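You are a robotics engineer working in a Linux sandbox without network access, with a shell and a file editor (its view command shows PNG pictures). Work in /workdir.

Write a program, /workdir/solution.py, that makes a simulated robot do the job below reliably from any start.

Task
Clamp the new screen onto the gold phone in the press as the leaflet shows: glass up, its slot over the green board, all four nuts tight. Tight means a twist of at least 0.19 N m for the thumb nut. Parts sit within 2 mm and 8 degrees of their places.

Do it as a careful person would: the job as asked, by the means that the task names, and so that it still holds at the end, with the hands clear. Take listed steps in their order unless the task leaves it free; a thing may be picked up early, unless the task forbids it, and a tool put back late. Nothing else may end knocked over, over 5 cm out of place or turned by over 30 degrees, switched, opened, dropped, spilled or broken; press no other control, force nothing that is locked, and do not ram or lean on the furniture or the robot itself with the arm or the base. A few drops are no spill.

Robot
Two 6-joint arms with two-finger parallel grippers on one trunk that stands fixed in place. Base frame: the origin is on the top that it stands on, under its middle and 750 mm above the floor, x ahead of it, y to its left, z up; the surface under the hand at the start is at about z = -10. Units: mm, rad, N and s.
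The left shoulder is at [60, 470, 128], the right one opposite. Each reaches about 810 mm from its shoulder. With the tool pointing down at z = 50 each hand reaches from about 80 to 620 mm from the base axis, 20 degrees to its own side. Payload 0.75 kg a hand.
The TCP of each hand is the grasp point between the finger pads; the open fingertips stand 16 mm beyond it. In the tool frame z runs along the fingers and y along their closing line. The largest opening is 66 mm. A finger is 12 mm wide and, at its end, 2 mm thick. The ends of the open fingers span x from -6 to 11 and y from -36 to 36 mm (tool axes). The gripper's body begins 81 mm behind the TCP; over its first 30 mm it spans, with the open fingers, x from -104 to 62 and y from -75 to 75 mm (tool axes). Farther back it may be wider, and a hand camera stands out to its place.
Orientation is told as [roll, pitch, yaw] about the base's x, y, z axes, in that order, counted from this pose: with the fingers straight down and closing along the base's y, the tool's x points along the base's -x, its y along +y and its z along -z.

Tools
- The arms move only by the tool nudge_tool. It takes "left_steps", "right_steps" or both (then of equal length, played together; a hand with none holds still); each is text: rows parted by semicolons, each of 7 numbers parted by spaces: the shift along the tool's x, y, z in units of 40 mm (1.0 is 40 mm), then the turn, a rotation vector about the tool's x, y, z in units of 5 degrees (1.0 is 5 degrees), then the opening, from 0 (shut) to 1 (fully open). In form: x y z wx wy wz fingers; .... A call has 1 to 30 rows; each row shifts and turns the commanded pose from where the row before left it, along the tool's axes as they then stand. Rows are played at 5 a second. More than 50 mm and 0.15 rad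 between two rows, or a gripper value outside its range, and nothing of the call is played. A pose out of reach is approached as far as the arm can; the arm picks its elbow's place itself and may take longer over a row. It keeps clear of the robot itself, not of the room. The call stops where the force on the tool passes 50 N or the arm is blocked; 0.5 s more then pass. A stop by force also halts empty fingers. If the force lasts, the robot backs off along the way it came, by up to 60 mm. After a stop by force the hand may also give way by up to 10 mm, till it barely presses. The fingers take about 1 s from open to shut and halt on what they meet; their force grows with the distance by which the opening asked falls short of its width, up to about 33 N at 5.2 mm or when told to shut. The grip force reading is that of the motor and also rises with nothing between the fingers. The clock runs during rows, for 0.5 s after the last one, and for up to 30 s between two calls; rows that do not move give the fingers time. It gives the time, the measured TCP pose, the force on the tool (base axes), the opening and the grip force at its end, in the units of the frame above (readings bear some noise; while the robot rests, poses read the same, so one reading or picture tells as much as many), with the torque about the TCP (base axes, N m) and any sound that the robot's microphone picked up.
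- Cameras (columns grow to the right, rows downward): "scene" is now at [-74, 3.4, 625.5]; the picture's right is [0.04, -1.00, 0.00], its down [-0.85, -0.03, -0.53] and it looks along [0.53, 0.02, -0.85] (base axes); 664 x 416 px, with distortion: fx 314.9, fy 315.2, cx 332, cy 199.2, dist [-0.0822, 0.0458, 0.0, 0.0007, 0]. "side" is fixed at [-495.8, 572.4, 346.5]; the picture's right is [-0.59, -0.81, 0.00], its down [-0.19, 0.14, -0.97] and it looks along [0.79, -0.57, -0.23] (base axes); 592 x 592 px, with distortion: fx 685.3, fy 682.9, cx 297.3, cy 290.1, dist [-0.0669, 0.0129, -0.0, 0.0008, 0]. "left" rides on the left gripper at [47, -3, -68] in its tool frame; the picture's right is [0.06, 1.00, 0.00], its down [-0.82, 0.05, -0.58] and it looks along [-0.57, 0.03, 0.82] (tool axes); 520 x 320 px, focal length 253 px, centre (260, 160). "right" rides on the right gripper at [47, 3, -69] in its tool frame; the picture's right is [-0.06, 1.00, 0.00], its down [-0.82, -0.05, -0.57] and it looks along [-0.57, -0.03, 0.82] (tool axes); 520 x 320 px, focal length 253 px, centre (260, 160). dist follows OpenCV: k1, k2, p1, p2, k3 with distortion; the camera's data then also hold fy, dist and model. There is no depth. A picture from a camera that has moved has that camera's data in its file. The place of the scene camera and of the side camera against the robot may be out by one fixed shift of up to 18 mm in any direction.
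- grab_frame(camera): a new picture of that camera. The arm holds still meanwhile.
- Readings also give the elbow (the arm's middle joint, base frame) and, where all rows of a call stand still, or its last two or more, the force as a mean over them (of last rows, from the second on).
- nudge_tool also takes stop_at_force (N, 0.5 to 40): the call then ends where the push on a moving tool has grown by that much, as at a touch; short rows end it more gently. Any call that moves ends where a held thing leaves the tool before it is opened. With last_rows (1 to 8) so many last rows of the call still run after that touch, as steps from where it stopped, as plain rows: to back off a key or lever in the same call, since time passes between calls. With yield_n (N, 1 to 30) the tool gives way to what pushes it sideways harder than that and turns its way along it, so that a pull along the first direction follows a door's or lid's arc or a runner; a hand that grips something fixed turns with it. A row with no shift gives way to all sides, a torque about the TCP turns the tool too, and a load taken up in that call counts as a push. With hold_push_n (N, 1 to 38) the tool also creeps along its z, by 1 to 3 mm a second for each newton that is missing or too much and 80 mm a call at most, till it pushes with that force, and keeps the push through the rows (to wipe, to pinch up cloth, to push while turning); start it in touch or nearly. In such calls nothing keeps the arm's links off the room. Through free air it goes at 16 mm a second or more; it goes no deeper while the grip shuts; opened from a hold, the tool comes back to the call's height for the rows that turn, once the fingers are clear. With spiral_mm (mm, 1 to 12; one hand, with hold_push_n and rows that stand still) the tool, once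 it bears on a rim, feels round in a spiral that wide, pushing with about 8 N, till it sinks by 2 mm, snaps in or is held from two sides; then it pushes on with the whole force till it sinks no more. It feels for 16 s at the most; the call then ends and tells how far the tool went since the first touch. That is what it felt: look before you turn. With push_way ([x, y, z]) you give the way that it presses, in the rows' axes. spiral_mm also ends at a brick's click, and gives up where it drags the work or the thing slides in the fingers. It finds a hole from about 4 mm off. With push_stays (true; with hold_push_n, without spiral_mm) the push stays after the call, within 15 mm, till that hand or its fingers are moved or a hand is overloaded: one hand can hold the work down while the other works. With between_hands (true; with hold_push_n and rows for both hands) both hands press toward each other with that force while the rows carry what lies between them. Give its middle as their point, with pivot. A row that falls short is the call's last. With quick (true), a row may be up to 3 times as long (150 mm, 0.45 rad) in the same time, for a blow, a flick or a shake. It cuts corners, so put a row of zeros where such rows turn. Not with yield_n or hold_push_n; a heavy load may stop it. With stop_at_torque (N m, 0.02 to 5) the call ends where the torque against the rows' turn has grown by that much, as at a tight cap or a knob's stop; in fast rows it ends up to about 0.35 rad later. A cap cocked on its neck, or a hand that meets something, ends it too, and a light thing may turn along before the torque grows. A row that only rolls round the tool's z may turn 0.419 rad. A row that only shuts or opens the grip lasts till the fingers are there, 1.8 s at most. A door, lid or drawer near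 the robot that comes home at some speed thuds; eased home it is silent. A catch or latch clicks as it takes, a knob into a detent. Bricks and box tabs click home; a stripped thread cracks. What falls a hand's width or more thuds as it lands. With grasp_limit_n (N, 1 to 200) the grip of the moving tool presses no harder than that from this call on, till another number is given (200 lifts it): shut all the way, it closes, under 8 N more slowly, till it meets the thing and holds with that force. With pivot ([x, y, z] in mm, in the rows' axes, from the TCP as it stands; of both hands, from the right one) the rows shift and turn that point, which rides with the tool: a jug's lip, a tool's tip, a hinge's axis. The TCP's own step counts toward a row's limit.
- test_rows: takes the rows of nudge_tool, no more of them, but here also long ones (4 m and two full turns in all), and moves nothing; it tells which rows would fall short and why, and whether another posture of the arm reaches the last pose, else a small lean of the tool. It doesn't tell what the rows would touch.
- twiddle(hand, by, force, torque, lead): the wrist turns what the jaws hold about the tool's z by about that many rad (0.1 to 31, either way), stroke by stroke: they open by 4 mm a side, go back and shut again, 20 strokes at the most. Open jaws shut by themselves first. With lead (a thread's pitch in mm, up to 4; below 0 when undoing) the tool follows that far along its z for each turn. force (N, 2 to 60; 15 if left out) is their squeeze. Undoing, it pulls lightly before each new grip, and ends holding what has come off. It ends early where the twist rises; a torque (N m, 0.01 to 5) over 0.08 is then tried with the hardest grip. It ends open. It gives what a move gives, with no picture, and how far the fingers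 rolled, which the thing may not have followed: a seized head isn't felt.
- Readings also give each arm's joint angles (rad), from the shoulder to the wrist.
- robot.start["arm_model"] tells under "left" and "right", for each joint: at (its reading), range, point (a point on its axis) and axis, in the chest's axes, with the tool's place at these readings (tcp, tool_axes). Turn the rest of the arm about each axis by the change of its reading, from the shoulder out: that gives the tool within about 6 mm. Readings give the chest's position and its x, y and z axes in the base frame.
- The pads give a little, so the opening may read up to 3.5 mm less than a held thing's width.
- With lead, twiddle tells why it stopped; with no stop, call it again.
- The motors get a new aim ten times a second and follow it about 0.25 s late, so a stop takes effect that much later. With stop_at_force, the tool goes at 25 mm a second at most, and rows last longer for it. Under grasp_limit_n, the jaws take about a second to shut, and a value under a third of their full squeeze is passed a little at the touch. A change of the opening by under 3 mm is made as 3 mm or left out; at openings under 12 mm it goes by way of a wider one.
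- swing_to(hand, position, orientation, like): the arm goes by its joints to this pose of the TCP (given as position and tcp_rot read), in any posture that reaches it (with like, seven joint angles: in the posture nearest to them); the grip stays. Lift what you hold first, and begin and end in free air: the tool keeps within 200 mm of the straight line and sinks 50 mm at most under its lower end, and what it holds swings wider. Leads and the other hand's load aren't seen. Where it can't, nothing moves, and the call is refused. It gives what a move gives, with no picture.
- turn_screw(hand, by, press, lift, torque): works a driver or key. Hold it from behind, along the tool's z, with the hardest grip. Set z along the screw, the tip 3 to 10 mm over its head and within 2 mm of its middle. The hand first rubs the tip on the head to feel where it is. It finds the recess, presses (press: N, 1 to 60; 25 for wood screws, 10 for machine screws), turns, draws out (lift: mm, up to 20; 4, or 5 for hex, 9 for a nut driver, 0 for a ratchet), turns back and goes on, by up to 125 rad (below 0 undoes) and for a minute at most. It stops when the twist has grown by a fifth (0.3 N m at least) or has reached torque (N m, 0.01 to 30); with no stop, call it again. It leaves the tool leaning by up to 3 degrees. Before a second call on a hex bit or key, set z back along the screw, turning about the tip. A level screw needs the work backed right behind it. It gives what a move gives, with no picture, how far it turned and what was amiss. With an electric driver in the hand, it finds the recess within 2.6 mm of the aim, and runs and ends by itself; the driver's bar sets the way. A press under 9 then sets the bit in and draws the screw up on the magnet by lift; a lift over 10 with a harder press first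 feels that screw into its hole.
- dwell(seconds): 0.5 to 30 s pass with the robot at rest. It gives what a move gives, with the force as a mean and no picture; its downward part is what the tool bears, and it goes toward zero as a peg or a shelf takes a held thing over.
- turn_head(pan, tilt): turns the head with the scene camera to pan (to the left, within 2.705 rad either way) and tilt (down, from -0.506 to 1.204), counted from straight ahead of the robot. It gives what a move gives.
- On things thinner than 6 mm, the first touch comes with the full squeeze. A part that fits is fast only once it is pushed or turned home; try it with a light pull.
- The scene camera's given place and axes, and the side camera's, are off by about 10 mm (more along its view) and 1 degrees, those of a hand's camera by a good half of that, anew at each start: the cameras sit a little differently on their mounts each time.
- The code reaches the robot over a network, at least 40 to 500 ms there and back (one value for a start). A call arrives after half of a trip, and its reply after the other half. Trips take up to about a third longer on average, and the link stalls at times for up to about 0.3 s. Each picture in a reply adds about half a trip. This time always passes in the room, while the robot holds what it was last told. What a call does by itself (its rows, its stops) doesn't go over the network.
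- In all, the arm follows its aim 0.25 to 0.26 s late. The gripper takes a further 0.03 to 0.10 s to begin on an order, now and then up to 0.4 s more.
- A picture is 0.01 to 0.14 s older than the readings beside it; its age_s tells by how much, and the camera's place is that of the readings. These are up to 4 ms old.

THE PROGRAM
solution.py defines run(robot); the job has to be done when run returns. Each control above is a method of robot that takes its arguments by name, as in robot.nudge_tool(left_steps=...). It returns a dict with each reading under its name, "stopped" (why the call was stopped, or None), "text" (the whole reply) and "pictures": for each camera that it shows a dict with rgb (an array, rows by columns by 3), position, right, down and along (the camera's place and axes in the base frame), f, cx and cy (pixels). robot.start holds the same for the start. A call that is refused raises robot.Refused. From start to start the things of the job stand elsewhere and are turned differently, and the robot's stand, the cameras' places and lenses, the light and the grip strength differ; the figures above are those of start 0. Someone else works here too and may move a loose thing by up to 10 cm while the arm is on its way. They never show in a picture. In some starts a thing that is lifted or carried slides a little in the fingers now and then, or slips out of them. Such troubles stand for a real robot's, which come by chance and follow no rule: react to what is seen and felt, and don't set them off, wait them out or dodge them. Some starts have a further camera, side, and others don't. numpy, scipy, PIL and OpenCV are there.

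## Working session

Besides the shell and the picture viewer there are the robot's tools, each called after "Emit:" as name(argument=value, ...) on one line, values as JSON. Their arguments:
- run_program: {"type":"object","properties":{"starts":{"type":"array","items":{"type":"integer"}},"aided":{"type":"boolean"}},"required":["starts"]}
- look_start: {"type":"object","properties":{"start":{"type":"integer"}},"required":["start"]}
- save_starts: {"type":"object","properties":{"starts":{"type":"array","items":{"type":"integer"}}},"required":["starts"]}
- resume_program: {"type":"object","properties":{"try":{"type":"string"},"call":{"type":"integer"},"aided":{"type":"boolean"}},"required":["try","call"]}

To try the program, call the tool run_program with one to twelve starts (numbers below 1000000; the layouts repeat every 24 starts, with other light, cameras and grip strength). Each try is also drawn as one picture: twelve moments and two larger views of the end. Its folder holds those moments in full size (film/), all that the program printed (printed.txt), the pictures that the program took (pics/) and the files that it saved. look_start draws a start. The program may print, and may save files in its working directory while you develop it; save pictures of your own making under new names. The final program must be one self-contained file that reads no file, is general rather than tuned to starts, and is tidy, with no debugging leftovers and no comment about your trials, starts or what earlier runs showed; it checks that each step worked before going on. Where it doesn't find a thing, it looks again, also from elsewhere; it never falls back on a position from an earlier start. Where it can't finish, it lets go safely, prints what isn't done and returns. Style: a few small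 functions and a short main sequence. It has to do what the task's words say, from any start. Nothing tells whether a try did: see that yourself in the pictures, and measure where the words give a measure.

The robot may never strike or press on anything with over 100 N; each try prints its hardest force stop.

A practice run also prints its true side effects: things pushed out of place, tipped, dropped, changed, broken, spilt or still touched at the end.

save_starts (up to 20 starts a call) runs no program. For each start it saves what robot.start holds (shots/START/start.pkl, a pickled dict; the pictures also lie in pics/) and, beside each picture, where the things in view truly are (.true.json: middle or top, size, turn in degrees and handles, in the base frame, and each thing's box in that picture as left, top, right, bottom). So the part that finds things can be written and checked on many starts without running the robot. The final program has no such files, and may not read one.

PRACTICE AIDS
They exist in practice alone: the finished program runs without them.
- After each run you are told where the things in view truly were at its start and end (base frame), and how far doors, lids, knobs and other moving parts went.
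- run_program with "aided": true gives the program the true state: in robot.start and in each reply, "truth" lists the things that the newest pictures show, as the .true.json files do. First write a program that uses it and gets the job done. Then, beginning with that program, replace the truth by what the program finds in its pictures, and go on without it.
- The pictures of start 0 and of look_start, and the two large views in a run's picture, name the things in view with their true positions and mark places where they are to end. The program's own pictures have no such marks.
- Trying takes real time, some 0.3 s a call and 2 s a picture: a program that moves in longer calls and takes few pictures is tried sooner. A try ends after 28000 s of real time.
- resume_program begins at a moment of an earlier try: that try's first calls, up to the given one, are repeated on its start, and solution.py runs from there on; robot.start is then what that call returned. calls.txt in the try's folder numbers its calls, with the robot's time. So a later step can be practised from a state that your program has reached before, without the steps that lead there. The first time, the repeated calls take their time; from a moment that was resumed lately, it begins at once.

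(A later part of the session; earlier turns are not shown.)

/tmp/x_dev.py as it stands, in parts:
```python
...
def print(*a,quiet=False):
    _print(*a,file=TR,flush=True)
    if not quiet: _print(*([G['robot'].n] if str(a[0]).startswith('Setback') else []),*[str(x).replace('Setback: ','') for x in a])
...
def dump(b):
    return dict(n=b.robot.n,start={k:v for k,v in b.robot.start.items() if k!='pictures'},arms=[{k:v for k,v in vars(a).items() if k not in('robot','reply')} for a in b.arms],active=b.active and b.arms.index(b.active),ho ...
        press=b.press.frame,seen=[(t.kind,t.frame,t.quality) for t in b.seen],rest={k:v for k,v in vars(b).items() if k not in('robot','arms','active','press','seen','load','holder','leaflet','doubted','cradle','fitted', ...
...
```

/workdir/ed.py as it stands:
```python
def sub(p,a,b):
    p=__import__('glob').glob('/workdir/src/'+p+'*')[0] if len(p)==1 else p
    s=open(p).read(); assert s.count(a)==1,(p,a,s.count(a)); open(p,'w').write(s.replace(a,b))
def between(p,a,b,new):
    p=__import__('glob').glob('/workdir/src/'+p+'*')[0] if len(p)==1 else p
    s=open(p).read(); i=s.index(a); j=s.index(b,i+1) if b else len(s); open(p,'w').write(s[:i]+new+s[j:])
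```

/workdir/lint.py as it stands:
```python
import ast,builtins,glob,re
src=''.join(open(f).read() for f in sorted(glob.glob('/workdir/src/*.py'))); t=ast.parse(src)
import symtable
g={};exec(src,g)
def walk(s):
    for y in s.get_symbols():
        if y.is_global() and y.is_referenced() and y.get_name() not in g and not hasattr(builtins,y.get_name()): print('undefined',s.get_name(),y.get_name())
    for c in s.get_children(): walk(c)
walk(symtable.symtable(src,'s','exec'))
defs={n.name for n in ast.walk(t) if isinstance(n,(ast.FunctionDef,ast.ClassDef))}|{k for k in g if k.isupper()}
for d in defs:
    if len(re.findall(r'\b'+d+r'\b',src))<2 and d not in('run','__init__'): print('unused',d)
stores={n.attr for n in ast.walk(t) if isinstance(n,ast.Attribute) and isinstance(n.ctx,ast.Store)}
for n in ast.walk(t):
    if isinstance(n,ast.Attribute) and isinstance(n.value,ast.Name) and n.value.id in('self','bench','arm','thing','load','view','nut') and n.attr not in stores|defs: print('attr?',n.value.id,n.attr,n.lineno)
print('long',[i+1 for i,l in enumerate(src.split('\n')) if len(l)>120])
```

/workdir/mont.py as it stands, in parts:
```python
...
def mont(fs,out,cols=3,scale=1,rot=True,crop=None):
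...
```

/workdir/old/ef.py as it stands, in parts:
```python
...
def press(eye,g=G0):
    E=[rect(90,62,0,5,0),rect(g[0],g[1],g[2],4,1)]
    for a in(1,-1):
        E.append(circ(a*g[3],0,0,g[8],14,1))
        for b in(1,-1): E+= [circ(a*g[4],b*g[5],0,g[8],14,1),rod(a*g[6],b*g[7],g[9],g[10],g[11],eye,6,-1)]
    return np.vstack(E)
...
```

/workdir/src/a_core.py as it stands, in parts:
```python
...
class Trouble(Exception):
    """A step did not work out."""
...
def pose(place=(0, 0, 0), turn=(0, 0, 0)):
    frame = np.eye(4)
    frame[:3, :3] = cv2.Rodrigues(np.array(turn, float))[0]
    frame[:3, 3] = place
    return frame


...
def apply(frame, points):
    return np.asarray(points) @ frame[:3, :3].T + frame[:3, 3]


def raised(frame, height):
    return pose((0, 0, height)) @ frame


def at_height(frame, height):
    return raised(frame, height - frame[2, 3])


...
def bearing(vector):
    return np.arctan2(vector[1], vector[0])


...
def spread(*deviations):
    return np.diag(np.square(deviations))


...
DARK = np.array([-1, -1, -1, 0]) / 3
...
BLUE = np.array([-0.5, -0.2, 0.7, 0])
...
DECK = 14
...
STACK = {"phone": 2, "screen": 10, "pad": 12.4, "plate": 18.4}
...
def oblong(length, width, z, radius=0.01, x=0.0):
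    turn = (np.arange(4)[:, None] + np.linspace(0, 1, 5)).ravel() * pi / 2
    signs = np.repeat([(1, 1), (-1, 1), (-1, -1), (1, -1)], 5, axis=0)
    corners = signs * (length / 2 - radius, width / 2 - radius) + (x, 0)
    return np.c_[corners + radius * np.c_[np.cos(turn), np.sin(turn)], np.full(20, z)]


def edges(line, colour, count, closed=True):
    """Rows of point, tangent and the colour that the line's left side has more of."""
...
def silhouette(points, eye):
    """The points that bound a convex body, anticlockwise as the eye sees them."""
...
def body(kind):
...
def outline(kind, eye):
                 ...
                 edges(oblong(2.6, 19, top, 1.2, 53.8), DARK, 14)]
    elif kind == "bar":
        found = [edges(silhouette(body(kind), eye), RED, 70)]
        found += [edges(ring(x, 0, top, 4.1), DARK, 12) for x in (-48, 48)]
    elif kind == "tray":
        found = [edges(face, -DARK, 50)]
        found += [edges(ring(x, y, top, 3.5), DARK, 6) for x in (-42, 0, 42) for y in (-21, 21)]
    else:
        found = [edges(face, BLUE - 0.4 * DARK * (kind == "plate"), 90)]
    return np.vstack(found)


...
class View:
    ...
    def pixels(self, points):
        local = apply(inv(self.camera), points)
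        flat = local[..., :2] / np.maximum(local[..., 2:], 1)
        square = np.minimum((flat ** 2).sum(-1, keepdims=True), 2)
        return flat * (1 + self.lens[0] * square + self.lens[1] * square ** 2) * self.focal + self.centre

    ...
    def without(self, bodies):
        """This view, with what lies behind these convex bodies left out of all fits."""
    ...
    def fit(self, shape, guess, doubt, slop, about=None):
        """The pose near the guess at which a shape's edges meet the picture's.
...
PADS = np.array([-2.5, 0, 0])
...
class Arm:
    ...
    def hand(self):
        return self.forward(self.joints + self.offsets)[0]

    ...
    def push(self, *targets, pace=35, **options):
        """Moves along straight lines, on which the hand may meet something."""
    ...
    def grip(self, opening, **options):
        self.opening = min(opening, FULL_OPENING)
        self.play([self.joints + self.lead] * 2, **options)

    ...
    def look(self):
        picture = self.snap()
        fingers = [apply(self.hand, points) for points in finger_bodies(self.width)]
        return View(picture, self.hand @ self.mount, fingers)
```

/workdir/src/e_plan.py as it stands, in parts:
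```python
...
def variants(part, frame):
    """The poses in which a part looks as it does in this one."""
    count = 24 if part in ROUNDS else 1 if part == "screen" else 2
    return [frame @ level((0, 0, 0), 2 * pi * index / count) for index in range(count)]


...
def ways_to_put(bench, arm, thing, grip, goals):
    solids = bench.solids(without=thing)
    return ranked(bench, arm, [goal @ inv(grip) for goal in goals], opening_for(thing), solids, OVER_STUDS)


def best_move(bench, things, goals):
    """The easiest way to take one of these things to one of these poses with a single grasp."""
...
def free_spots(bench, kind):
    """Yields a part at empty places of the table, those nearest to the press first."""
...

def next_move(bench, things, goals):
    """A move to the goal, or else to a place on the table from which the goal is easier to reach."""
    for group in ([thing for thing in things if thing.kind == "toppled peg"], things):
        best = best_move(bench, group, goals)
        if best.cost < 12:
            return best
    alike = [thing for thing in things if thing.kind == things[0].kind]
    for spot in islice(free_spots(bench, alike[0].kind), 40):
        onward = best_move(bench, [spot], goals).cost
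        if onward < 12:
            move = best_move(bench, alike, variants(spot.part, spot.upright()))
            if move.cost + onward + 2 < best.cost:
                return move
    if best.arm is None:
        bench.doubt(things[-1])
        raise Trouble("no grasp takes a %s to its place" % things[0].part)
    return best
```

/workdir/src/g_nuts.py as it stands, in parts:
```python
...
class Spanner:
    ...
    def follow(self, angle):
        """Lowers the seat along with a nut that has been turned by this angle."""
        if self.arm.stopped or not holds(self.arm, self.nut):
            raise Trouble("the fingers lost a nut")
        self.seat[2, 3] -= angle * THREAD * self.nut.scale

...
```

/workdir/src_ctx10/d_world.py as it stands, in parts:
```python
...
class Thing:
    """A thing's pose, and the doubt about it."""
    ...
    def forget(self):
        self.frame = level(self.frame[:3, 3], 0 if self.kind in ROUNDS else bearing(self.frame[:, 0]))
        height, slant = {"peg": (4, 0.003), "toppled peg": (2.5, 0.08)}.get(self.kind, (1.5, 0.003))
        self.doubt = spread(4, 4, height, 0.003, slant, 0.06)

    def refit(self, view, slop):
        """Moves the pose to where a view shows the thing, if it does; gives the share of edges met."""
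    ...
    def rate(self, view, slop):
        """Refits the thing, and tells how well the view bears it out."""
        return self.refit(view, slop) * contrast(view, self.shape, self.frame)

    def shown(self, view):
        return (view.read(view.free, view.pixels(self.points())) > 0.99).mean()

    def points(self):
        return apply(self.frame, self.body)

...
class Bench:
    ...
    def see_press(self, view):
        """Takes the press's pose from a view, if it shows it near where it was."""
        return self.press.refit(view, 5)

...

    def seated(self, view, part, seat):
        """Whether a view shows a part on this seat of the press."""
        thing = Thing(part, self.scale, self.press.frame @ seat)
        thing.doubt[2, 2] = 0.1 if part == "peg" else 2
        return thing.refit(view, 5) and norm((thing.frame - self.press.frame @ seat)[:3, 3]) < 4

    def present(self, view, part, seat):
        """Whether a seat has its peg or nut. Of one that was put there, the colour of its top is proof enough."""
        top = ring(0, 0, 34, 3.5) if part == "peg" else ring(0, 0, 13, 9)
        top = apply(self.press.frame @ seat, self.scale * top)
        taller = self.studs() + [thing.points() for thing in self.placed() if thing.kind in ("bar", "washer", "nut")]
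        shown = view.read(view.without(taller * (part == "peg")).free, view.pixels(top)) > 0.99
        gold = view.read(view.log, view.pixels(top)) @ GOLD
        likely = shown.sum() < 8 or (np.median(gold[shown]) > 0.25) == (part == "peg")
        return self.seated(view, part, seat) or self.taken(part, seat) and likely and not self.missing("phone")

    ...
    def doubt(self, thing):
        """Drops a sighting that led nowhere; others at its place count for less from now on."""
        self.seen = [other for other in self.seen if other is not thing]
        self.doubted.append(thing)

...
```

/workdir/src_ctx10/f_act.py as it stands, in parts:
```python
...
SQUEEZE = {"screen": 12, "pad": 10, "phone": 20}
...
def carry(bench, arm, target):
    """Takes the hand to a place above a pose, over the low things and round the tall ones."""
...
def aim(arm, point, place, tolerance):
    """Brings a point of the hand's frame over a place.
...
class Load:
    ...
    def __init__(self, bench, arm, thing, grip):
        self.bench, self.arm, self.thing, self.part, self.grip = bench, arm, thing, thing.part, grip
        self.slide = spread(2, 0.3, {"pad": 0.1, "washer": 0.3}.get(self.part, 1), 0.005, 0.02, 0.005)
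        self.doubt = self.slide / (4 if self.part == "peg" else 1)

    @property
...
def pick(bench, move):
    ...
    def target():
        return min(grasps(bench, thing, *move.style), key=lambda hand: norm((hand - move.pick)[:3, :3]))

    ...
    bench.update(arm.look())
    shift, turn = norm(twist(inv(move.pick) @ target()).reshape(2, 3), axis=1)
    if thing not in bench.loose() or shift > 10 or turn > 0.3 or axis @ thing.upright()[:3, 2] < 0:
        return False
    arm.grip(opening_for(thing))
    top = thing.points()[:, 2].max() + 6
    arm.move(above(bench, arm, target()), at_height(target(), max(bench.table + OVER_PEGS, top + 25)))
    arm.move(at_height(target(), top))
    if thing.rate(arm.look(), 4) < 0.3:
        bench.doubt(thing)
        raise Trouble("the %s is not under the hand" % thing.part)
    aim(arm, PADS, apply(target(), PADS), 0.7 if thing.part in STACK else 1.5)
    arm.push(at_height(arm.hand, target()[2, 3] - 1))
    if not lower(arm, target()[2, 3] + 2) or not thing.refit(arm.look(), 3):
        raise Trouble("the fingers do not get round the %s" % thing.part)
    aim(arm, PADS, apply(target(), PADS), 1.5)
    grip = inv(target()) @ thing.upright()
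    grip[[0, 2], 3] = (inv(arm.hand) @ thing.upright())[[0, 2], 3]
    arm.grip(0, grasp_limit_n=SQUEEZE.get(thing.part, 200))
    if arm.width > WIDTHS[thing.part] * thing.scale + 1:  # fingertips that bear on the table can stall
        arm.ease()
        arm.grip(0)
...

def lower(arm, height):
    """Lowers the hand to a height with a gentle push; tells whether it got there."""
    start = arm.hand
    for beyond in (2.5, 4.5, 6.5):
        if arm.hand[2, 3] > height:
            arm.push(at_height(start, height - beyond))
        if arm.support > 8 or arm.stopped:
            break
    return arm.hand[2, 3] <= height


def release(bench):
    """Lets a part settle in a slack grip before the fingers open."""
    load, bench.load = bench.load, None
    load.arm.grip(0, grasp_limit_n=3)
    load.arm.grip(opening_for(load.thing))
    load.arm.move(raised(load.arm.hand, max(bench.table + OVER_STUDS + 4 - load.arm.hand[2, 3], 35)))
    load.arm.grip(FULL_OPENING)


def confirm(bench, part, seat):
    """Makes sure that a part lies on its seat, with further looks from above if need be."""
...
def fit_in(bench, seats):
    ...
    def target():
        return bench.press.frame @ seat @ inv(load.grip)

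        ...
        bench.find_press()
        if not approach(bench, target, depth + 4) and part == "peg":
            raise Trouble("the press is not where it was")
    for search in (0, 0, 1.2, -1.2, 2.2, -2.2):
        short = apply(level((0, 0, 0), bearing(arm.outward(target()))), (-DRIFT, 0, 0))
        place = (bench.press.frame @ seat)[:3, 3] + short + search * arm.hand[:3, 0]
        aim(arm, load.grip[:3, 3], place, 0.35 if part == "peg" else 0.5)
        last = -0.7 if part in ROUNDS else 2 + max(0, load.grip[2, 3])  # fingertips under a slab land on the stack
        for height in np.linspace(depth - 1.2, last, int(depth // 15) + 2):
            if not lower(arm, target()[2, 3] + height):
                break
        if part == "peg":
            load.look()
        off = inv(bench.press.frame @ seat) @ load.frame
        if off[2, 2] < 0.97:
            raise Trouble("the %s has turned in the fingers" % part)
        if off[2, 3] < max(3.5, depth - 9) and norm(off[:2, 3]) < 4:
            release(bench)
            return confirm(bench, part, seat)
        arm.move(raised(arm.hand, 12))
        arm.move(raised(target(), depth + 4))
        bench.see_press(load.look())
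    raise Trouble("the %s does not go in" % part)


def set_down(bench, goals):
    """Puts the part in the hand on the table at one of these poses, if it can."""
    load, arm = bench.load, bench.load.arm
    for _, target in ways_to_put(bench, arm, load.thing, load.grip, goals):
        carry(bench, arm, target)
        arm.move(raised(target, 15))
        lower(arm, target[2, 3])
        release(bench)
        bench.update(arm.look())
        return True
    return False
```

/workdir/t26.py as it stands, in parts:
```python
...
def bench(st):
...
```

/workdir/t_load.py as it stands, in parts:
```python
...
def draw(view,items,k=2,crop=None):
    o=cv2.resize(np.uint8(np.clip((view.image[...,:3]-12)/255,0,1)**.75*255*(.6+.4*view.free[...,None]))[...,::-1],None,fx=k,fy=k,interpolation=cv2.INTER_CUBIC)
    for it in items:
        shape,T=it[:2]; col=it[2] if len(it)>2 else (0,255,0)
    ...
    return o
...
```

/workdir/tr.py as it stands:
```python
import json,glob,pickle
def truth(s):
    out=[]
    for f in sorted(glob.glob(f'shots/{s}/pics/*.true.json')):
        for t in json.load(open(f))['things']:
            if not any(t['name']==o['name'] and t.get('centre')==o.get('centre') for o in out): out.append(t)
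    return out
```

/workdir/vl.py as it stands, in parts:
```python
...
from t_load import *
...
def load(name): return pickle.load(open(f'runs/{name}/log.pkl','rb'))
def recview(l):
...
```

```bash
cd /workdir && python t65.py 049_start26 049_start27 049_start40 049_start41 049_start86 042_start28 042_start31 042_start32 042_start33 042_start34 042_start35 042_start46 042_start42 2>&1 | cut -c1-170
```

```text
phone top-pred [-0.0 -0.1 -0.7] [ 0.6  0.7  0.3] top [-0.1  0.1  1.1] [ 0.6  0.5  0.1]
screen top-pred [-0.2  0.3 -3.5] [ 1.7  1.2  0.9] top [ 0.1 -0.2  0.6] [ 0.7  0.7  0.2]
pad top-pred [-0.6 -0.3  0.8] [ 1.9  0.9  2.0] top [ 0.1 -0.5  1.6] [ 1.6  1.0  1.4]
926  982 grip[-2.4 -0.8] pred[ 1.9  1.9  0.4] |[ 1.1  1.7  1.0]0.92 |[ 1.7  0.9  2.4]0.87
927  533 grip[-2.5 -1.4] pred[ 0.9 -2.3  0.4] |[ 1.5 -1.3 -0.1]0.91 |[-0.1 -0.5  3.5]0.87
940  551 grip[-1.9 -2.1] pred[-0.4  1.0  0.6] |[-2.3  0.4  0.0]0.80 |[-3.4  0.3  1.5]0.78
941  463 grip[-2.1 -1.0] pred[-1.9  0.5  1.9] |[-3.7  0.4  0.9]0.83 |[-1.0 -0.7 -1.1]0.81
986  440 grip[-2.0 -2.1] pred[ 1.3 -1.4  1.9] |[ 0.6 -1.3  0.6]0.92 |[ 1.3 -1.7 -0.0]0.96
228  552 grip[-2.2 -0.2] pred[-3.1  1.7  1.6] |[ 0.7  1.4  1.2]0.91 |[ 1.5  1.9  0.5]0.70
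231 1933 grip[ 0.0 -1.2] pred[ 3.1 -1.1  1.4] |[-0.7 -1.3  1.2]0.82 |[-0.2 -1.8  0.3]0.81
232  460 grip[-1.4 -0.5] pred[ 0.7 -0.1  0.2] |[-2.7 -0.4  1.8]0.85 |[-2.1 -1.0  2.4]0.91
233  469 grip[-3.0 -0.3] pred[ 1.6  0.2  0.6] |[-0.5  0.3  1.0]0.85 |[ 0.6 -0.5  0.8]0.83
234  449 grip[-2.2 -2.9] pred[ 3.0 -2.0  0.4] |[ 0.7 -0.1  0.5]0.71 |[ 2.7 -0.6  4.0]0.81
235  771 grip[-3.0 -0.6] pred[ 0.2 -0.2  0.4] |[-2.5 -0.5  2.4]0.84 |[-1.0 -1.2  2.7]0.84
246  619 grip[-2.0 -0.2] pred[-0.3  0.2  1.0] |[-1.2 -0.2  1.0]0.78 |[-0.8 -0.8  1.1]0.92
242 1354 grip[-0.6 -1.9] pred[ 1.6 -0.9 -0.5] |[-0.3  0.1  2.0]0.79 |[ 1.3 -0.6  2.2]0.78
plate top-pred [-1.5  0.1 -2.3] [ 0.8  0.8  2.7] top [-1.1  0.1 -1.5] [ 1.1  0.8  2.7]
926 1031 grip[-2.7 -0.4] pred[-0.0  2.0  0.3] |[12.6  0.6 -8.0]0.76 |[-1.0  1.1 -6.3]1.00
926 1078 grip[-0.6 -2.5] pred[ 0.2 -1.3  1.1] |[-1.4 -1.4  0.8]0.98 |[-0.8 -1.6 -0.1]1.00
927  562 grip[-2.6 -2.3] pred[ 0.4 -1.4  0.6] |[12.6 -0.2 -8.2]0.83 |[-1.2  0.7 -6.2]0.89
927  602 grip[-1.4 -2.4] pred[-0.4  0.0  0.6] |[-1.0 -1.4 -0.1]1.00 |[-0.9 -1.4 -0.5]1.00
940  580 grip[-2.7 -2.0] pred[ 0.2  0.9  0.4] |[ 4.8  0.7 -0.3]0.87 |[-1.5  0.8  0.2]1.00
941  501 grip[-2.3 -2.8] pred[ 2.8  0.3  0.1] |[12.7  0.4 -9.5]0.79 |[ 1.4  0.6 -7.0]0.98
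941  543 grip[-2.6 -2.0] pred[ 0.7 -0.1  0.4] |[-0.7 -0.3 -0.6]0.93 |[-1.3 -0.2  0.4]1.00
986  469 grip[-0.2 -1.9] pred[ 0.2 -0.5  0.3] |[ 3.9 -0.3 -0.5]0.84 |[-2.7 -0.3 -0.1]1.00
228  582 grip[-0.8 -3.0] pred[ 0.9  0.1  0.7] |[ 3.9 -1.1 -0.3]0.85 |[-1.2 -1.0  0.1]1.00
231 1961 grip[-1.4 -1.5] pred[-1.2  0.7  0.4] |[-2.8  0.5 -0.2]0.92 |[-3.2  0.6  0.1]1.00
232  486 grip[-2.0 -0.4] pred[-0.0 -0.4  1.3] |[12.9 -0.4 -8.3]0.81 |[-1.0 -0.1 -6.4]0.93
232  583 grip[-1.4 -2.5] pred[ 0.1 -0.4  1.7] |[-0.4  0.1 -0.2]0.95 |[-0.5  0.3 -0.3]1.00
233  502 grip[-2.1 -9.8] pred[ 1.0 -0.3  1.3] |[-0.5 -0.3 -1.2]0.98 |[-1.8 -0.2 -0.3]1.00
234  481 grip[-0.0 -1.7] pred[ 0.7  0.4  1.0] |[ 4.6  0.2 -0.3]0.85 |[ 0.0  0.7  0.5]0.92
235  805 grip[-0.7 -3.7] pred[-0.6 -0.3  0.3] |[-2.7  0.9 -0.2]1.00 |[-2.8  1.1 -0.1]1.00
246  656 grip[-2.0 -3.5] pred[ 0.4  0.2  0.4] |[ 0.5  0.2 -0.4]0.94 |[ 0.4  0.5 -0.1]1.00
242 1515 grip[-2.1 -1.6] pred[ 1.3 -0.3  1.5] |[-1.1  0.0 -0.1]0.97 |[-1.0  0.2 -0.3]1.00
```

```bash
cd /workdir && ls runs/049_start40; cat vc.py; cat > t72.py <<'E'
# collect slab views (load look at approach, confirm, top) into slabs.pkl
from vl import *
out=[]
for r in sys.argv[1:]:
    D=load(r); s=D['scale']; L=D['log']
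    for i,l in enumerate(L):
        if l['by']=='confirm' and L[i-1]['by']=='look' and l['fits'][-1][0] in STACK:
            part=l['fits'][-1][0]
            top=[v for v in L[i:i+6] if v['by']=='find_press'][:1]
            if top and (L[i+1]['by']!='confirm' or part!='plate' or L[i+3]['by']!='confirm'): out.append(dict(run=r,s=s,part=part,held=L[i-1],held0=L[i-2],close=l,top=top[0]))
pickle.dump(out,open('slabs.pkl','wb'))
print([(o['run'],o['top']['n']) for o in out if o['part']=='pad'])
E
python t72.py 049_start26 049_start27 049_start40 049_start41 049_start86 042_start28 042_start31 042_start32 042_start33 042_start34 042_start35 042_start46 042_start42 042_start30 042_start25
```

```text
calls.txt
film
film.png
log.pkl
pics
printed.txt
solution.py
trace.txt
# python vc.py cols k half kind RUN:n,n ... : crops round the last fit of a kind
from vl import *
out=[]; k=float(sys.argv[2]); h=int(sys.argv[3])
for a in sys.argv[5:]:
    r,ns=a.split(':'); D=load(r); sel=[]
    for x in ns.split(','): sel+=list(range(int(x.split('-')[0]),int(x.split('-')[-1])+1))
    for l in D['log']:
        if l['n'] in sel:
            f=[F for kind,F,q in l['fits'] if kind==sys.argv[4]]
            if not f: continue
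            v=recview(l); o=draw(v,[],k)
            c=(v.pixels(apply(f[-1],[(0,0,30 if sys.argv[4]=='press' else 5)]))[0]+.5)*k
            o=cv2.rotate(cv2.getRectSubPix(o,(int(2*h*k),int(2*h*k)),tuple(map(float,c))),cv2.ROTATE_180); cv2.putText(o,'%s %d'%(r.split('start')[1],l['n']),(3,14),0,.5,(0,255,255),1); out.append(o)
mont(out,'v/a.png',int(sys.argv[1]),rot=False)
[('049_start26', 986), ('049_start27', 535), ('049_start40', 553), ('049_start41', 465), ('049_start86', 442), ('042_start28', 554), ('042_start31', 1935), ('042_start32', 462), ('042_start33', 471), ('042_start34', 452), ('042_start35', 773), ('042_start46', 622), ('042_start42', 1356), ('042_start30', 927), ('042_start25', 1173)]
```

```bash
cd /workdir && rm -f v/a.png && python vc.py 3 3 85 press 049_start26:986 049_start27:535 049_start40:553 049_start41:465 042_start34:452 042_start28:554
```

```text
(no output)
```

View /workdir/v/a.png

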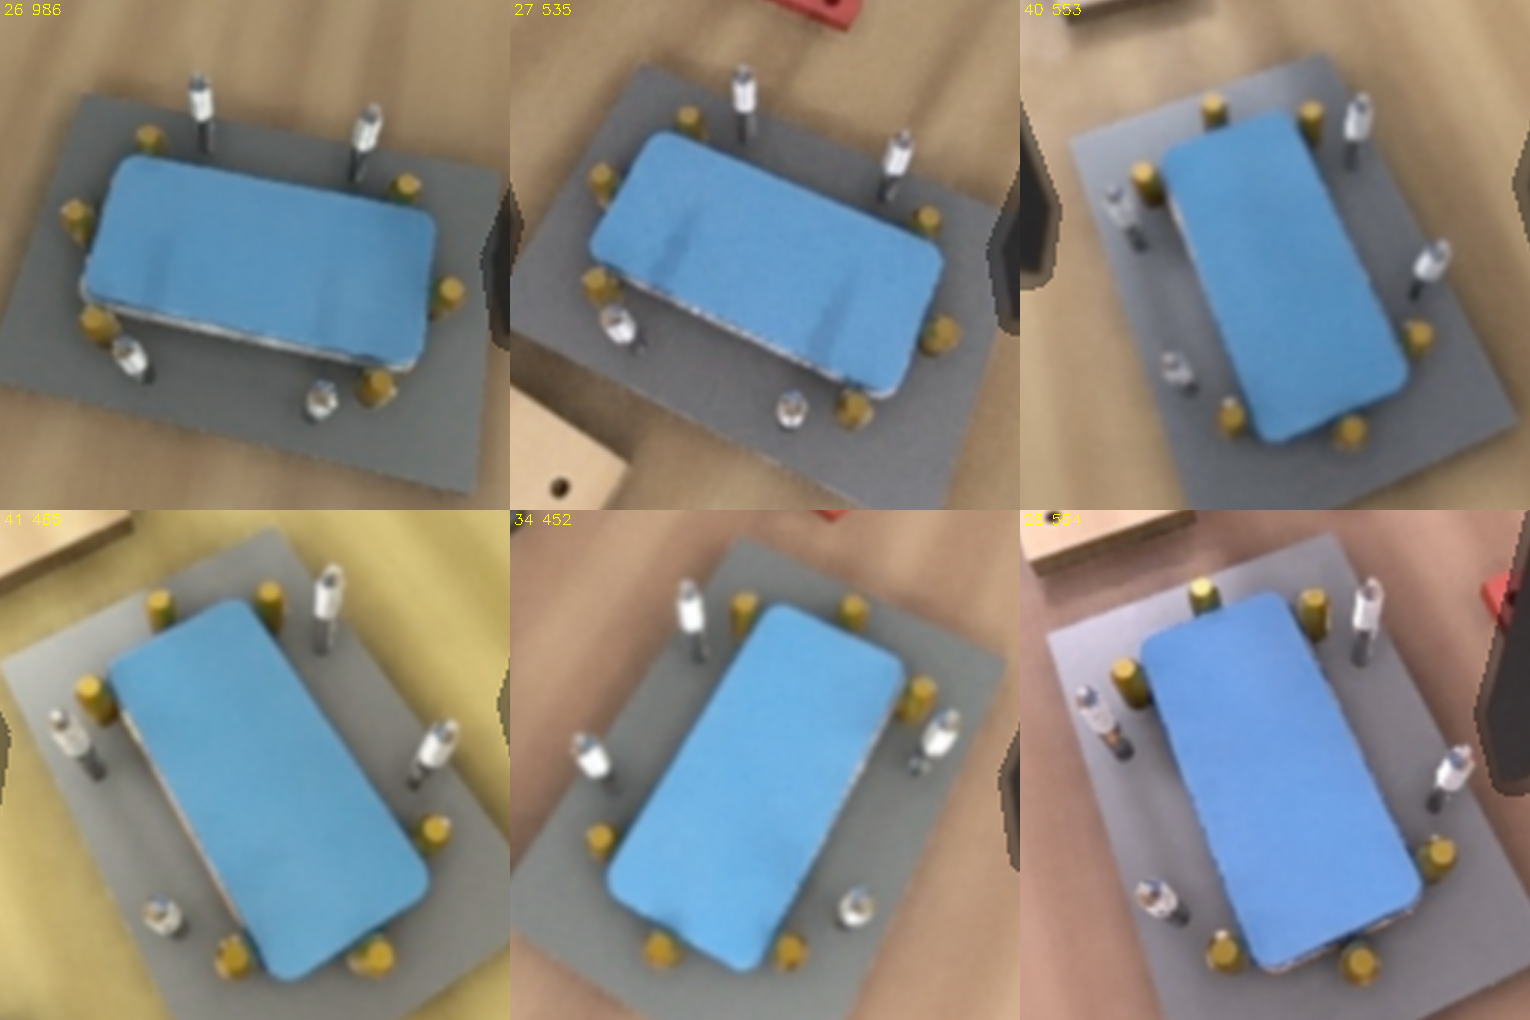

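```bash
cd /workdir && cat > t73.py <<'E'
from vl import *
np.set_printoptions(suppress=True,precision=1,linewidth=200,sign=' ',floatmode='fixed')
O=pickle.load(open('slabs.pkl','rb')); part=sys.argv[1]
def mk(kind,s,dims,col,r=8):
    B=np.vstack([oblong(dims[0],dims[1],z,r) for z in (0,dims[2])])*s
    return (lambda eye:edges(silhouette(B,eye),col,90)) if kind=='sil' else (lambda eye:edges(B[20:],col,90))
V=eval(sys.argv[2])
res={}
for o in O:
    if o['part']!=part: continue
    s=o['s']; seat=pose((0,0,(DECK+STACK[part])*s)); H=o['held']['hand']; line=o['run'][-2:]
    views={k:recview(o[k]) for k in('close','top')}
    for i,(kind,dims,col,sz) in enumerate(V):
        for k in('close','top'):
            P=[F for kk,F,q in o[k]['fits'] if kk=='press'][0]; sg=np.sign(H[:3,0]@P[:3,0])*np.array([1,1,0])+(0,0,1)
            F,q,_=views[k].fit(mk(kind,s,dims,col),P@seat,spread(4,4,sz,.003,.003,.06),4)
            e=(inv(P@seat)@F)[:3,3]*sg; res.setdefault((i,k),[]).append(np.r_[e,q*10]); line+=' %s%2.0f'%(e,min(q*100,99))
        line+=' |'
    print(line)
for i in range(len(V)):
    a,b=np.array(res[i,'close']),np.array(res[i,'top']); print(i,'close',a.mean(0),a.std(0),'top',b.mean(0),b.std(0),'diff',(a-b).mean(0),(a-b).std(0))
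E
python t73.py pad "[('sil',(123,58,6),BLUE,2),('sil',(123,58,6),BLUE,.3),('sil',(122,57,6),BLUE,2)]"
```

```text
26 [ 1.1  1.7  1.1]94 [ 1.0  1.8  1.3]84 | [ 1.4  1.7  0.1]94 [ 1.0  2.2  0.1]86 | [-0.0  1.8  3.1]95 [ 1.8  1.3 -2.6]93 |
27 [ 1.5 -1.3 -0.1]91 [ 0.0 -1.1  3.6]86 | [ 1.5 -1.3 -0.0]92 [ 1.9 -2.1 -0.0]88 | [ 0.5 -1.4  2.0]94 [-0.2 -0.6  5.2]88 |
40 [-1.9  0.5 -0.5]84 [-2.6  0.3  0.6]76 | [-2.2  0.5 -0.0]85 [-2.5  0.2  0.0]76 | [-3.4  0.6  1.7]87 [ 0.3  0.5 -2.2]82 |
41 [-3.7  0.3  0.9]81 [-0.8 -0.8 -0.8]82 | [-3.1  0.3  0.1]84 [-1.0 -0.7 -0.1]80 | [-4.8  0.4  3.0]84 [-1.2 -0.7  0.2]80 |
86 [ 0.8 -1.3  0.4]89 [ 1.2 -2.0  0.2]97 | [ 0.9 -1.3  0.1]92 [ 1.3 -2.0  0.0]97 | [-0.4 -1.2  2.6]94 [ 0.9 -1.6  1.5]96 |
28 [ 0.8  1.4  1.1]92 [ 1.9  1.9 -0.2]74 | [ 1.3  1.4  0.2]89 [ 1.9  1.9 -0.0]76 | [-0.5  1.3  3.3]94 [ 1.4  0.2  2.1]78 |
31 [-0.9 -1.2  1.3]87 [ 0.4 -1.8  0.3]81 | [-0.1 -1.4  0.2]85 [ 0.4 -2.0  0.0]83 | [-1.6 -1.4  2.8]85 [-0.1 -1.7  1.7]84 |
32 [-2.7 -0.5  1.9]85 [-1.9 -1.3  1.0]88 | [-1.9 -0.6  0.3]79 [-1.9 -1.4 -0.0]87 | [-3.9 -0.4  4.0]87 [-2.3 -0.9  3.8]88 |
33 [-0.6  0.3  1.1]87 [ 0.8 -0.6  0.4]86 | [-0.0  0.2  0.2]80 [ 0.8 -0.7  0.0]83 | [-1.5  0.3  2.9]85 [ 0.3 -0.4  2.2]83 |
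34 [ 0.7 -0.0  0.5]74 [ 0.2 -1.2  0.5]86 | [ 1.0 -0.1  0.1]72 [ 0.2 -1.2  0.0]88 | [-1.1 -0.2  2.5]72 [ 0.5 -1.0  1.3]82 |
35 [-2.5 -0.5  2.4]87 [-0.7 -1.5  2.0]81 | [-1.3 -0.5  0.3]86 [-0.3 -1.7  0.1]77 | [-3.3 -0.4  4.6]85 [ 1.5 -2.0 -0.7]80 |
46 [-1.0 -0.3  0.8]79 [-1.0 -1.0  1.0]92 | [-0.8 -0.2  0.2]75 [-1.2 -1.1  0.1]92 | [-2.0 -0.2  2.8]79 [-0.6 -0.7  2.2]90 |
42 [ 0.2  0.1  2.0]81 [ 1.7 -0.8  1.9]79 | [ 1.2  0.1  0.3]77 [ 2.0 -1.0  0.1]76 | [-0.8  0.1  3.9]79 [ 1.2 -0.6  3.1]78 |
30 [-0.7  0.3  0.2]83 [ 0.1  0.8  0.3]80 | [-0.7  0.3  0.1]82 [ 0.2  0.8  0.0]76 | [-1.9  0.2  2.3]86 [-0.1  0.3  1.8]78 |
25 [-2.2 -0.0  1.7]89 [-1.5 -0.4  2.3]87 | [-1.4 -0.1  0.4]94 [-1.3  0.1  0.2]91 | [-3.4  0.0  3.9]90 [-0.0 -1.3  1.0]96 |
0 close [-0.7 -0.0  1.0  8.6] [ 1.5  0.9  0.8  0.5] top [-0.1 -0.5  1.0  8.4] [ 1.3  1.2  1.1  0.6] diff [-0.7  0.5  0.0  0.2] [ 1.1  0.6  1.2  0.8]
1 close [-0.3 -0.1  0.2  8.4] [ 1.4  0.9  0.1  0.7] top [ 0.1 -0.6  0.0  8.4] [ 1.4  1.3  0.1  0.7] diff [-0.4  0.5  0.1  0.1] [ 0.7  0.6  0.1  0.9]
2 close [-1.9 -0.0  3.0  8.6] [ 1.5  0.9  0.8  0.6] top [ 0.2 -0.6  1.4  8.5] [ 1.0  0.9  2.0  0.6] diff [-2.1  0.6  1.6  0.1] [ 1.3  0.6  2.1  0.7]
```

```bash
cd /workdir && python t73.py plate "[('face',(123,58,10),BLUE-.4*DARK,2),('face',(123,58,10),BLUE-.4*DARK,.3),('face',(123,58,10),-DARK,.3)]"
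```

```text
26 [-1.5 -1.4  0.9]99 [-0.8 -1.6 -0.2]99 | [-1.1 -1.4  0.1]98 [-0.8 -1.6 -0.0]99 | [-1.0 -1.5  0.1]99 [-0.8 -1.5 -0.0]99 |
27 [-1.0 -1.4 -0.1]99 [-0.9 -1.4 -0.5]99 | [-1.0 -1.4 -0.0]98 [-0.9 -1.2 -0.0]99 | [-1.0 -1.4 -0.0]98 [-0.9 -1.3 -0.0]99 |
40 [ 4.8  0.7 -0.3]87 [-1.4  0.8  0.1]99 | [ 4.6  0.7 -0.0]87 [-1.4  0.8  0.0]99 | [-1.2  0.7 -0.0]99 [-1.4  0.7  0.0]99 |
41 [-0.7 -0.2 -0.6]93 [-1.4 -0.2  0.4]99 | [-0.9 -0.3 -0.1]93 [-1.3 -0.2  0.0]99 | [-1.0 -0.2 -0.1]99 [-1.3 -0.2  0.0]99 |
86 [ 3.9 -0.3 -0.6]84 [-2.7 -0.3 -0.1]99 | [ 3.6 -0.3 -0.1]84 [-2.7 -0.3 -0.0]99 | [ 3.5 -0.3 -0.0]86 [-2.7 -0.3 -0.0]99 |
28 [-0.5 -1.1 -0.5]86 [-1.2 -1.0  0.1]99 | [-0.8 -1.2 -0.1]86 [-1.1 -1.1  0.0]99 | [-0.9 -1.2 -0.1]97 [-1.1 -1.1  0.0]99 |
31 [-2.8  0.5 -0.2]91 [-3.2  0.6  0.1]99 | [-2.9  0.4 -0.0]91 [-3.2  0.6  0.0]99 | [-2.9  0.4 -0.0]95 [-3.2  0.6  0.0]99 |
32 [-0.4  0.1 -0.2]92 [-0.5  0.3 -0.3]99 | [-0.4  0.2 -0.0]95 [-0.5  0.3 -0.0]99 | [-0.5  0.1 -0.0]95 [-0.5  0.3 -0.0]99 |
33 [-0.5 -0.3 -1.2]98 [-1.9 -0.1 -0.3]99 | [-1.1 -0.3 -0.3]98 [-1.9 -0.1 -0.0]99 | [-1.5 -0.3 -0.1]99 [-1.9 -0.1 -0.0]99 |
34 [-0.4  0.2 -0.5]98 [ 0.1  0.7  0.6]92 | [-0.7  0.2 -0.1]98 [-0.0  0.6  0.0]92 | [-0.7  0.2 -0.1]98 [-0.3  0.6 -0.0]99 |
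35 [-2.6  0.9 -0.2]99 [-2.8  1.1 -0.2]99 | [-2.7  0.9 -0.0]99 [-2.8  1.1 -0.0]99 | [-2.7  0.9 -0.0]99 [-2.8  1.1 -0.0]99 |
46 [ 0.5  0.2 -0.4]94 [ 0.5  0.5 -0.1]99 | [ 0.3  0.2 -0.1]94 [ 0.5  0.5 -0.0]99 | [ 0.3  0.1 -0.1]95 [ 0.5  0.5 -0.0]99 |
42 [-1.1  0.0 -0.1]97 [-1.0  0.2 -0.4]99 | [-1.1  0.0 -0.0]97 [-1.1  0.3 -0.0]99 | [-1.2  0.0  0.0]98 [-1.1  0.2 -0.0]99 |
30 [-1.3 -1.2 -0.2]99 [-1.3 -1.5 -0.3]99 | [-1.4 -1.2 -0.0]97 [-1.4 -1.5 -0.0]99 | [-1.5 -1.2 -0.0]97 [-1.4 -1.5 -0.0]99 |
25 [-0.7 -0.9 -0.4]97 [-1.0 -1.1 -0.2]99 | [-0.9 -0.9 -0.1]94 [-1.1 -1.1 -0.0]99 | [-0.9 -0.9 -0.1]97 [-1.0 -1.1 -0.0]99 |
0 close [-0.3 -0.3 -0.3  9.4] [ 2.0  0.7  0.4  0.5] top [-1.3 -0.2 -0.1  9.9] [ 1.0  0.9  0.3  0.2] diff [ 1.0 -0.1 -0.2 -0.5] [ 2.2  0.2  0.6  0.6]
1 close [-0.4 -0.3 -0.1  9.4] [ 2.0  0.7  0.1  0.5] top [-1.3 -0.2 -0.0  9.9] [ 1.0  0.9  0.0  0.2] diff [ 0.9 -0.1 -0.1 -0.5] [ 2.1  0.2  0.1  0.6]
2 close [-0.9 -0.3 -0.0  9.7] [ 1.4  0.7  0.1  0.4] top [-1.3 -0.2 -0.0 10.0] [ 1.0  0.9  0.0  0.0] diff [ 0.4 -0.1 -0.0 -0.3] [ 1.6  0.2  0.1  0.4]
```

```bash
cd /workdir && cat > p12.py <<'E'
from ed import *
# pad outline
sub('a','''    else:
        found = [edges(face, BLUE - 0.4 * DARK * (kind == "plate"), 90)]
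''','''    elif kind == "pad":
        found = [edges(silhouette(body(kind), eye), BLUE, 90)]
    else:
        found = [edges(face, BLUE - 0.4 * DARK, 90)]
''')
between('d','    def seated(self','    def present(','''    def miss(self, view, part, seat, play=0.3):
        """The way to a seat from the part that a view shows on it, about this much higher or lower."""
        thing = Thing(part, self.scale, self.press.frame @ seat)
        thing.doubt[2, 2] = play ** 2
        if not thing.refit(view, 5):
            return np.full(3, np.inf)
        return (self.press.frame @ seat - thing.frame)[:3, 3]

    def seated(self, view, part, seat):
        return norm(self.miss(view, part, seat, 0.3 if part == "peg" else 1.4)) < 4

''')
# toppled peg
between('e','def next_move(',None,'''def next_move(bench, things, goals):
    """A move to the goal, or else to a place on the table from which the goal is easier to reach."""
    upright = [thing for thing in things if thing.kind == thing.part]
    if not upright:  # a toppled peg is first stood up
        goals = [goal for spot in islice(free_spots(bench, "peg"), 0, 24, 3) for goal in variants("peg", spot.frame)]
    things = upright or things
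    best = best_move(bench, things, goals)
    for spot in islice(free_spots(bench, things[0].kind), 40 * (best.cost > 12)):
        onward = best_move(bench, [spot], goals).cost
        if onward < 12:
            move = best_move(bench, things, variants(spot.part, spot.upright()))
            if move.cost + onward + 2 < best.cost:
                return move
    if best.arm is None:
        bench.doubt(things[-1])
        raise Trouble("no grasp takes a %s to its place" % things[0].part)
    return best
''')
sub('e','40 * (best.cost > 12))','40 if best.cost > 12 else 0)')
# handling
sub('f','''        self.doubt = self.slide / (4 if self.part == "peg" else 1)
''','''        self.doubt = self.slide / (4 if self.part == "peg" else (1, 1, 1, 1, 9, 1) if self.part in STACK else 1)
''')
sub('f','''    if thing.rate(arm.look(), 4) < 0.3:
''','''    if not thing.refind(arm.look()):
''')
sub('d','''    def shown(self, view):''','''    def refind(self, view):
        """Looks for the thing at its place, and then around it; tells whether it is there."""
        for slop in (4, 10):
            if self.rate(view, slop) > 0.3:
                return True
            self.forget()
        return False

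    def shown(self, view):''')
sub('f','if not lower(arm, target()[2, 3] + 2) or','if not lower(arm, at_height(arm.hand, target()[2, 3] + 2)) or')
between('f','def lower(','def release(','''def lower(arm, goal):
    """Lowers the hand to a pose with a gentle push; tells whether it got down that far."""
    for beyond in (2.5, 4.5, 6.5):
        if arm.hand[2, 3] > goal[2, 3]:
            arm.push(raised(goal, -beyond))
        if arm.support > 8 or arm.stopped:
            break
    return arm.hand[2, 3] <= goal[2, 3]


def centre(bench, seat):
    """Sets the slab in the hand down anew till it lies in the middle of the room that the pegs leave it."""
    arm, part = bench.load.arm, bench.load.part
    for tolerance in (0.9, 1, 1.1, 1.3, 1.5, 1.7):
        arm.grip(0, grasp_limit_n=3)
        view, rest = arm.look(), arm.hand
        bench.see_press(view.without([apply(rest, bench.load.points())]))
        miss = bench.miss(view, part, seat)
        if not tolerance < norm(miss[:2]) < 5:
            break
        arm.grip(0, grasp_limit_n=SQUEEZE.get(part, 200))
        arm.move(raised(rest, 5))
        aim(arm, PADS, apply(rest, PADS) + miss, 0.4)
        lower(arm, at_height(arm.hand, rest[2, 3] + 1.5))


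''')
between('f','        for height in np.linspace(depth - 1.2','        arm.move(raised(arm.hand, 12))','''        aimed = arm.hand
        for height in np.linspace(depth - 1.2, last, int(depth // 15) + 2):
            if not lower(arm, at_height(arm.hand if part == "peg" else aimed, target()[2, 3] + height)):
                break
        if part in ("peg", "nut"):
            load.look()
        off = inv(bench.press.frame @ seat) @ load.frame
        if off[2, 2] < 0.97:
            raise Trouble("the %s has turned in the fingers" % part)
        if off[2, 3] < (2 + abs(search) / 3 if part == "nut" else max(3.5, depth - 9)) and norm(off[:2, 3]) < 4:
            if part in ("pad", "plate"):
                centre(bench, seat)
            release(bench)
            return confirm(bench, part, seat)
''')
between('f','    for _, target in ways_to_put(bench, arm, load.thing, load.grip, goals):','        release(bench)\n        bench.update','''    for _, planned in ways_to_put(bench, arm, load.thing, load.grip, goals):
        goal = planned @ load.grip
        carry(bench, arm, planned)
        arm.move(raised(planned, 30))
        load.follow(arm.look())
        arm.move(raised(goal @ inv(load.grip), 10))
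        lower(arm, at_height(arm.hand, (goal @ inv(load.grip))[2, 3] + 1.5))
''')
E
python p12.py; ./mk; python lint.py; grep -n -E "^step|TROUBLE|Setback|note|screen \[|survey" runs/049_start61/trace.txt | tail -32 | cut -c1-150;  grep -n -E "^step|TROUBLE|Setback|note|screen \[|survey" runs/049_start68/trace.txt | tail -32 | head -14| cut -c1-150
```

```text
1727 solution.py
undefined top z
undefined top x
undefined top y
undefined top part
undefined top height
undefined top kind
undefined top size
long []
310:   TROUBLE 331 move
311:Setback: the right arm was stopped: stopped in row 10 (right hand): the held thing left the tool; the commanded pose is now the measured one.
329:step 7 screen call 343 t 611
357:survey 380 s 1.020 [295.3 -26.6  -4.3] [ 732. -646.] -1.6 scr0.72 14
358:   TROUBLE 553 next_move
359:Setback: no grasp takes a screen to its place.
371:step 7 screen call 558 t 847
399:survey 595 s 1.020 [295.6 -26.6  -4.5] [ 732. -646.] -1.6 scr0.73 14
400:   TROUBLE 763 next_move
401:Setback: no grasp takes a screen to its place.
413:step 7 screen call 768 t 1054
441:survey 805 s 1.020 [295.3 -26.7  -4.3] [ 732. -646.] -1.6 scr0.66 14
442:   TROUBLE 978 next_move
443:Setback: no grasp takes a screen to its place.
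455:step 7 screen call 983 t 1248
483:survey 1020 s 1.020 [295.5 -26.4  -4.6] [ 732. -646.] -1.6 scr0.57 14
484:   TROUBLE 1188 next_move
485:Setback: no grasp takes a screen to its place.
497:step 7 screen call 1193 t 1426
525:survey 1230 s 1.020 [295.4 -26.5  -4. ] [ 732. -646.] -1.6 scr0.44 14
526:   TROUBLE 1398 next_move
527:Setback: no grasp takes a screen to its place.
539:step 7 screen call 1403 t 1604
567:survey 1440 s 1.020 [295.8 -26.4  -4.2] [ 732. -646.] -1.6 scr0.37 14
568:   1440 screen [291. -28.] q0.37 left (-0.15, 0) cost 9.9 
574:   TROUBLE 1446 pick
575:Setback: the screen is not under the hand.
587:step 7 screen call 1451 t 1702
615:survey 1488 s 1.020 [295.7 -26.6  -4.4] [ 732. -646.] -1.6 scr0.36 14
616:   TROUBLE 1656 next_move
617:Setback: no grasp takes a screen to its place.
618:   TROUBLE 1656 advance
429:survey 546 s 0.932 [199.7  16.1  -7.5] [ 807. -526.] 6.7 scr0.59 14
430:   TROUBLE 599 next_move
431:Setback: no grasp takes a screen to its place.
442:step 7 screen call 603 t 1021
471:survey 641 s 0.932 [199.5  16.2  -7.3] [ 807. -526.] 6.7 scr0.50 14
472:   TROUBLE 694 next_move
473:Setback: no grasp takes a screen to its place.
484:step 7 screen call 698 t 1182
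513:survey 736 s 0.932 [199.5  16.1  -7.5] [ 807. -526.] 6.7 scr0.51 14
514:   TROUBLE 791 next_move
515:Setback: no grasp takes a screen to its place.
526:step 7 screen call 795 t 1331
555:survey 833 s 0.932 [199.7  16.   -7.3] [ 807. -526.] 6.7 scr0.41 14
556:   TROUBLE 888 next_move
```

```bash
cd /workdir && cat > t74.py <<'E'
# best survey views of the loose screen
from vl import *
out=[]; keep=[]
for r,a,b in (('049_start61',343,380),('049_start68',509,546)):
    D=load(r); S=[s for s in D['states'] if s['n']>b][0]; F=max((x for x in S['seen'] if x[0]=='screen'),key=lambda x:x[2],default=None); c=S['cradle']
    print(r,S['n'],F and (F[1][:3,3],bearing(F[1][:,0]),F[2]),[(x[:3,3],bearing(x[:,0])) for x in c])
    F0=max((x for x in D['states'][1]['seen'] if x[0]=='screen'),key=lambda x:x[2])[1]; print(' first',F0[:3,3],bearing(F0[:,0]))
    L=sorted((l for l in D['log'] if a<=l['n']<=b),key=lambda l:norm(recview(l).pixels(F0[:3,3])-(260,140)))[:3]
    for l in L:
        v=recview(l); k=2.5; o=draw(v,[],k); c=(v.pixels(F0[:3,3])+.5)*k
        o=cv2.rotate(cv2.getRectSubPix(o,(500,450),tuple(map(float,c))),cv2.ROTATE_180); cv2.putText(o,'%s %d'%(r[-2:],l['n']),(3,14),0,.5,(0,255,255),1); out.append(o)
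mont(out,'v/a.png',3,rot=False)
E
rm -f v/a.png; python t74.py; cat t26.py
```

```text
049_start61 558 (array([ 213.3 , -240.68,   -3.96]), np.float64(-3.1398665372074013), np.float64(0.49853572953734165)) [(array([ 206.63, -285.73,   -3.63]), np.float64(0.0031554983097600506))]
 first [ 205.1  -284.34    7.15] 0.003992285039522587
049_start68 603 None [(array([ 371.95, -180.93,   -7.2 ]), np.float64(0.004237770450570965))]
 first [ 369.76 -209.76    3.21] -0.001219808375631184
# offline planner check on all layouts from the truth
from t_load import *
from tr import truth
import sys
def bench(st):
    T=truth(st); p=[t for t in T if t['name']=='press base'][0]; s=p['size'][0]/180
    b=Bench.__new__(Bench); b.scale=s; b.table=p['foot_top_z'][0]; b.press=Thing('press',s,level((*p['centre'][:2],b.table),np.radians(p['yaw']))); b.seen=[];b.fitted=[];b.active=b.load=b.holder=None;b.cradle=[];b.doubted=[];b.tight=[];b.setbacks=b.play=0
    class R:
        start=pickle.load(open(f'shots/{st}/start.pkl','rb'))
        def test_rows(s,**k): R.tests+=1; return dict(text='')
        tests=0
        def turn_head(s,**k): pass
        def grab_frame(s,camera): return s.start
    b.robot=R(); b.arms=[Arm(b.robot,'right'),Arm(b.robot,'left')]; b.corner,b.leaflet=pickle.load(open('rooms.pkl','rb'))[st]
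    if st==3: b.corner=level((700,-660,b.table),-.09); b.leaflet=pose((38,-10,0))@b.leaflet
    b.leaflet=Thing('leaflet',s,b.leaflet)
    for t in T:
        k=[k for k in COUNTS if k in t['name'].split()]
        if k and 'centre' in t:
            x=Thing('toppled peg' if k[0]=='peg' and t.get('tilt',0)>45 else k[0],s,level((*t['centre'][:2],t['centre'][2]-5.8*s if t.get('tilt',0)>45 else t['foot_top_z'][0]),np.radians(t['yaw']+90*(k[0]=='bar')))); x.quality=1; b.seen.append(x)
    return b
if __name__=='__main__':
  for st in map(int,sys.argv[1:]) if sys.argv[1:] else range(24):
    b=bench(st); print(st,end=': '); t0=time.time()
    for part in SEATS:
        while b.missing(part):
            seats=free_seats(b,part); things=[t for t in b.loose() if t.part==part]; seat=seats[0]
            if things:
                goals=b.press.frame@seats
                try:
                    m=next_move(b,things,goals); grip=inv(m.pick)@m.thing.upright()
                    if m.cost>(8 if part in STACK else 4) or m.goals is not goals: print(m.thing.kind,m.arm.name[0],m.style,'%.0f'%m.cost,'' if m.goals is goals else 'RELAY',end='| ')
                    if m.goals is goals:
                        h=next(ways_to_put(b,m.arm,m.thing,grip,goals))[1]; seat=min(seats,key=lambda s:norm(b.press.frame@s@inv(grip)-h))
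                    b.take(m.thing); b.active=m.arm
                except Trouble as e: print('FAIL',part,things[0].frame[:2,3],np.degrees(bearing(things[0].frame[:,0])).round(),end='| '); b.take(things[0])
            b.fitted.append((part,seat))
    print('%.0fs'%(time.time()-t0),b.robot.tests)
```

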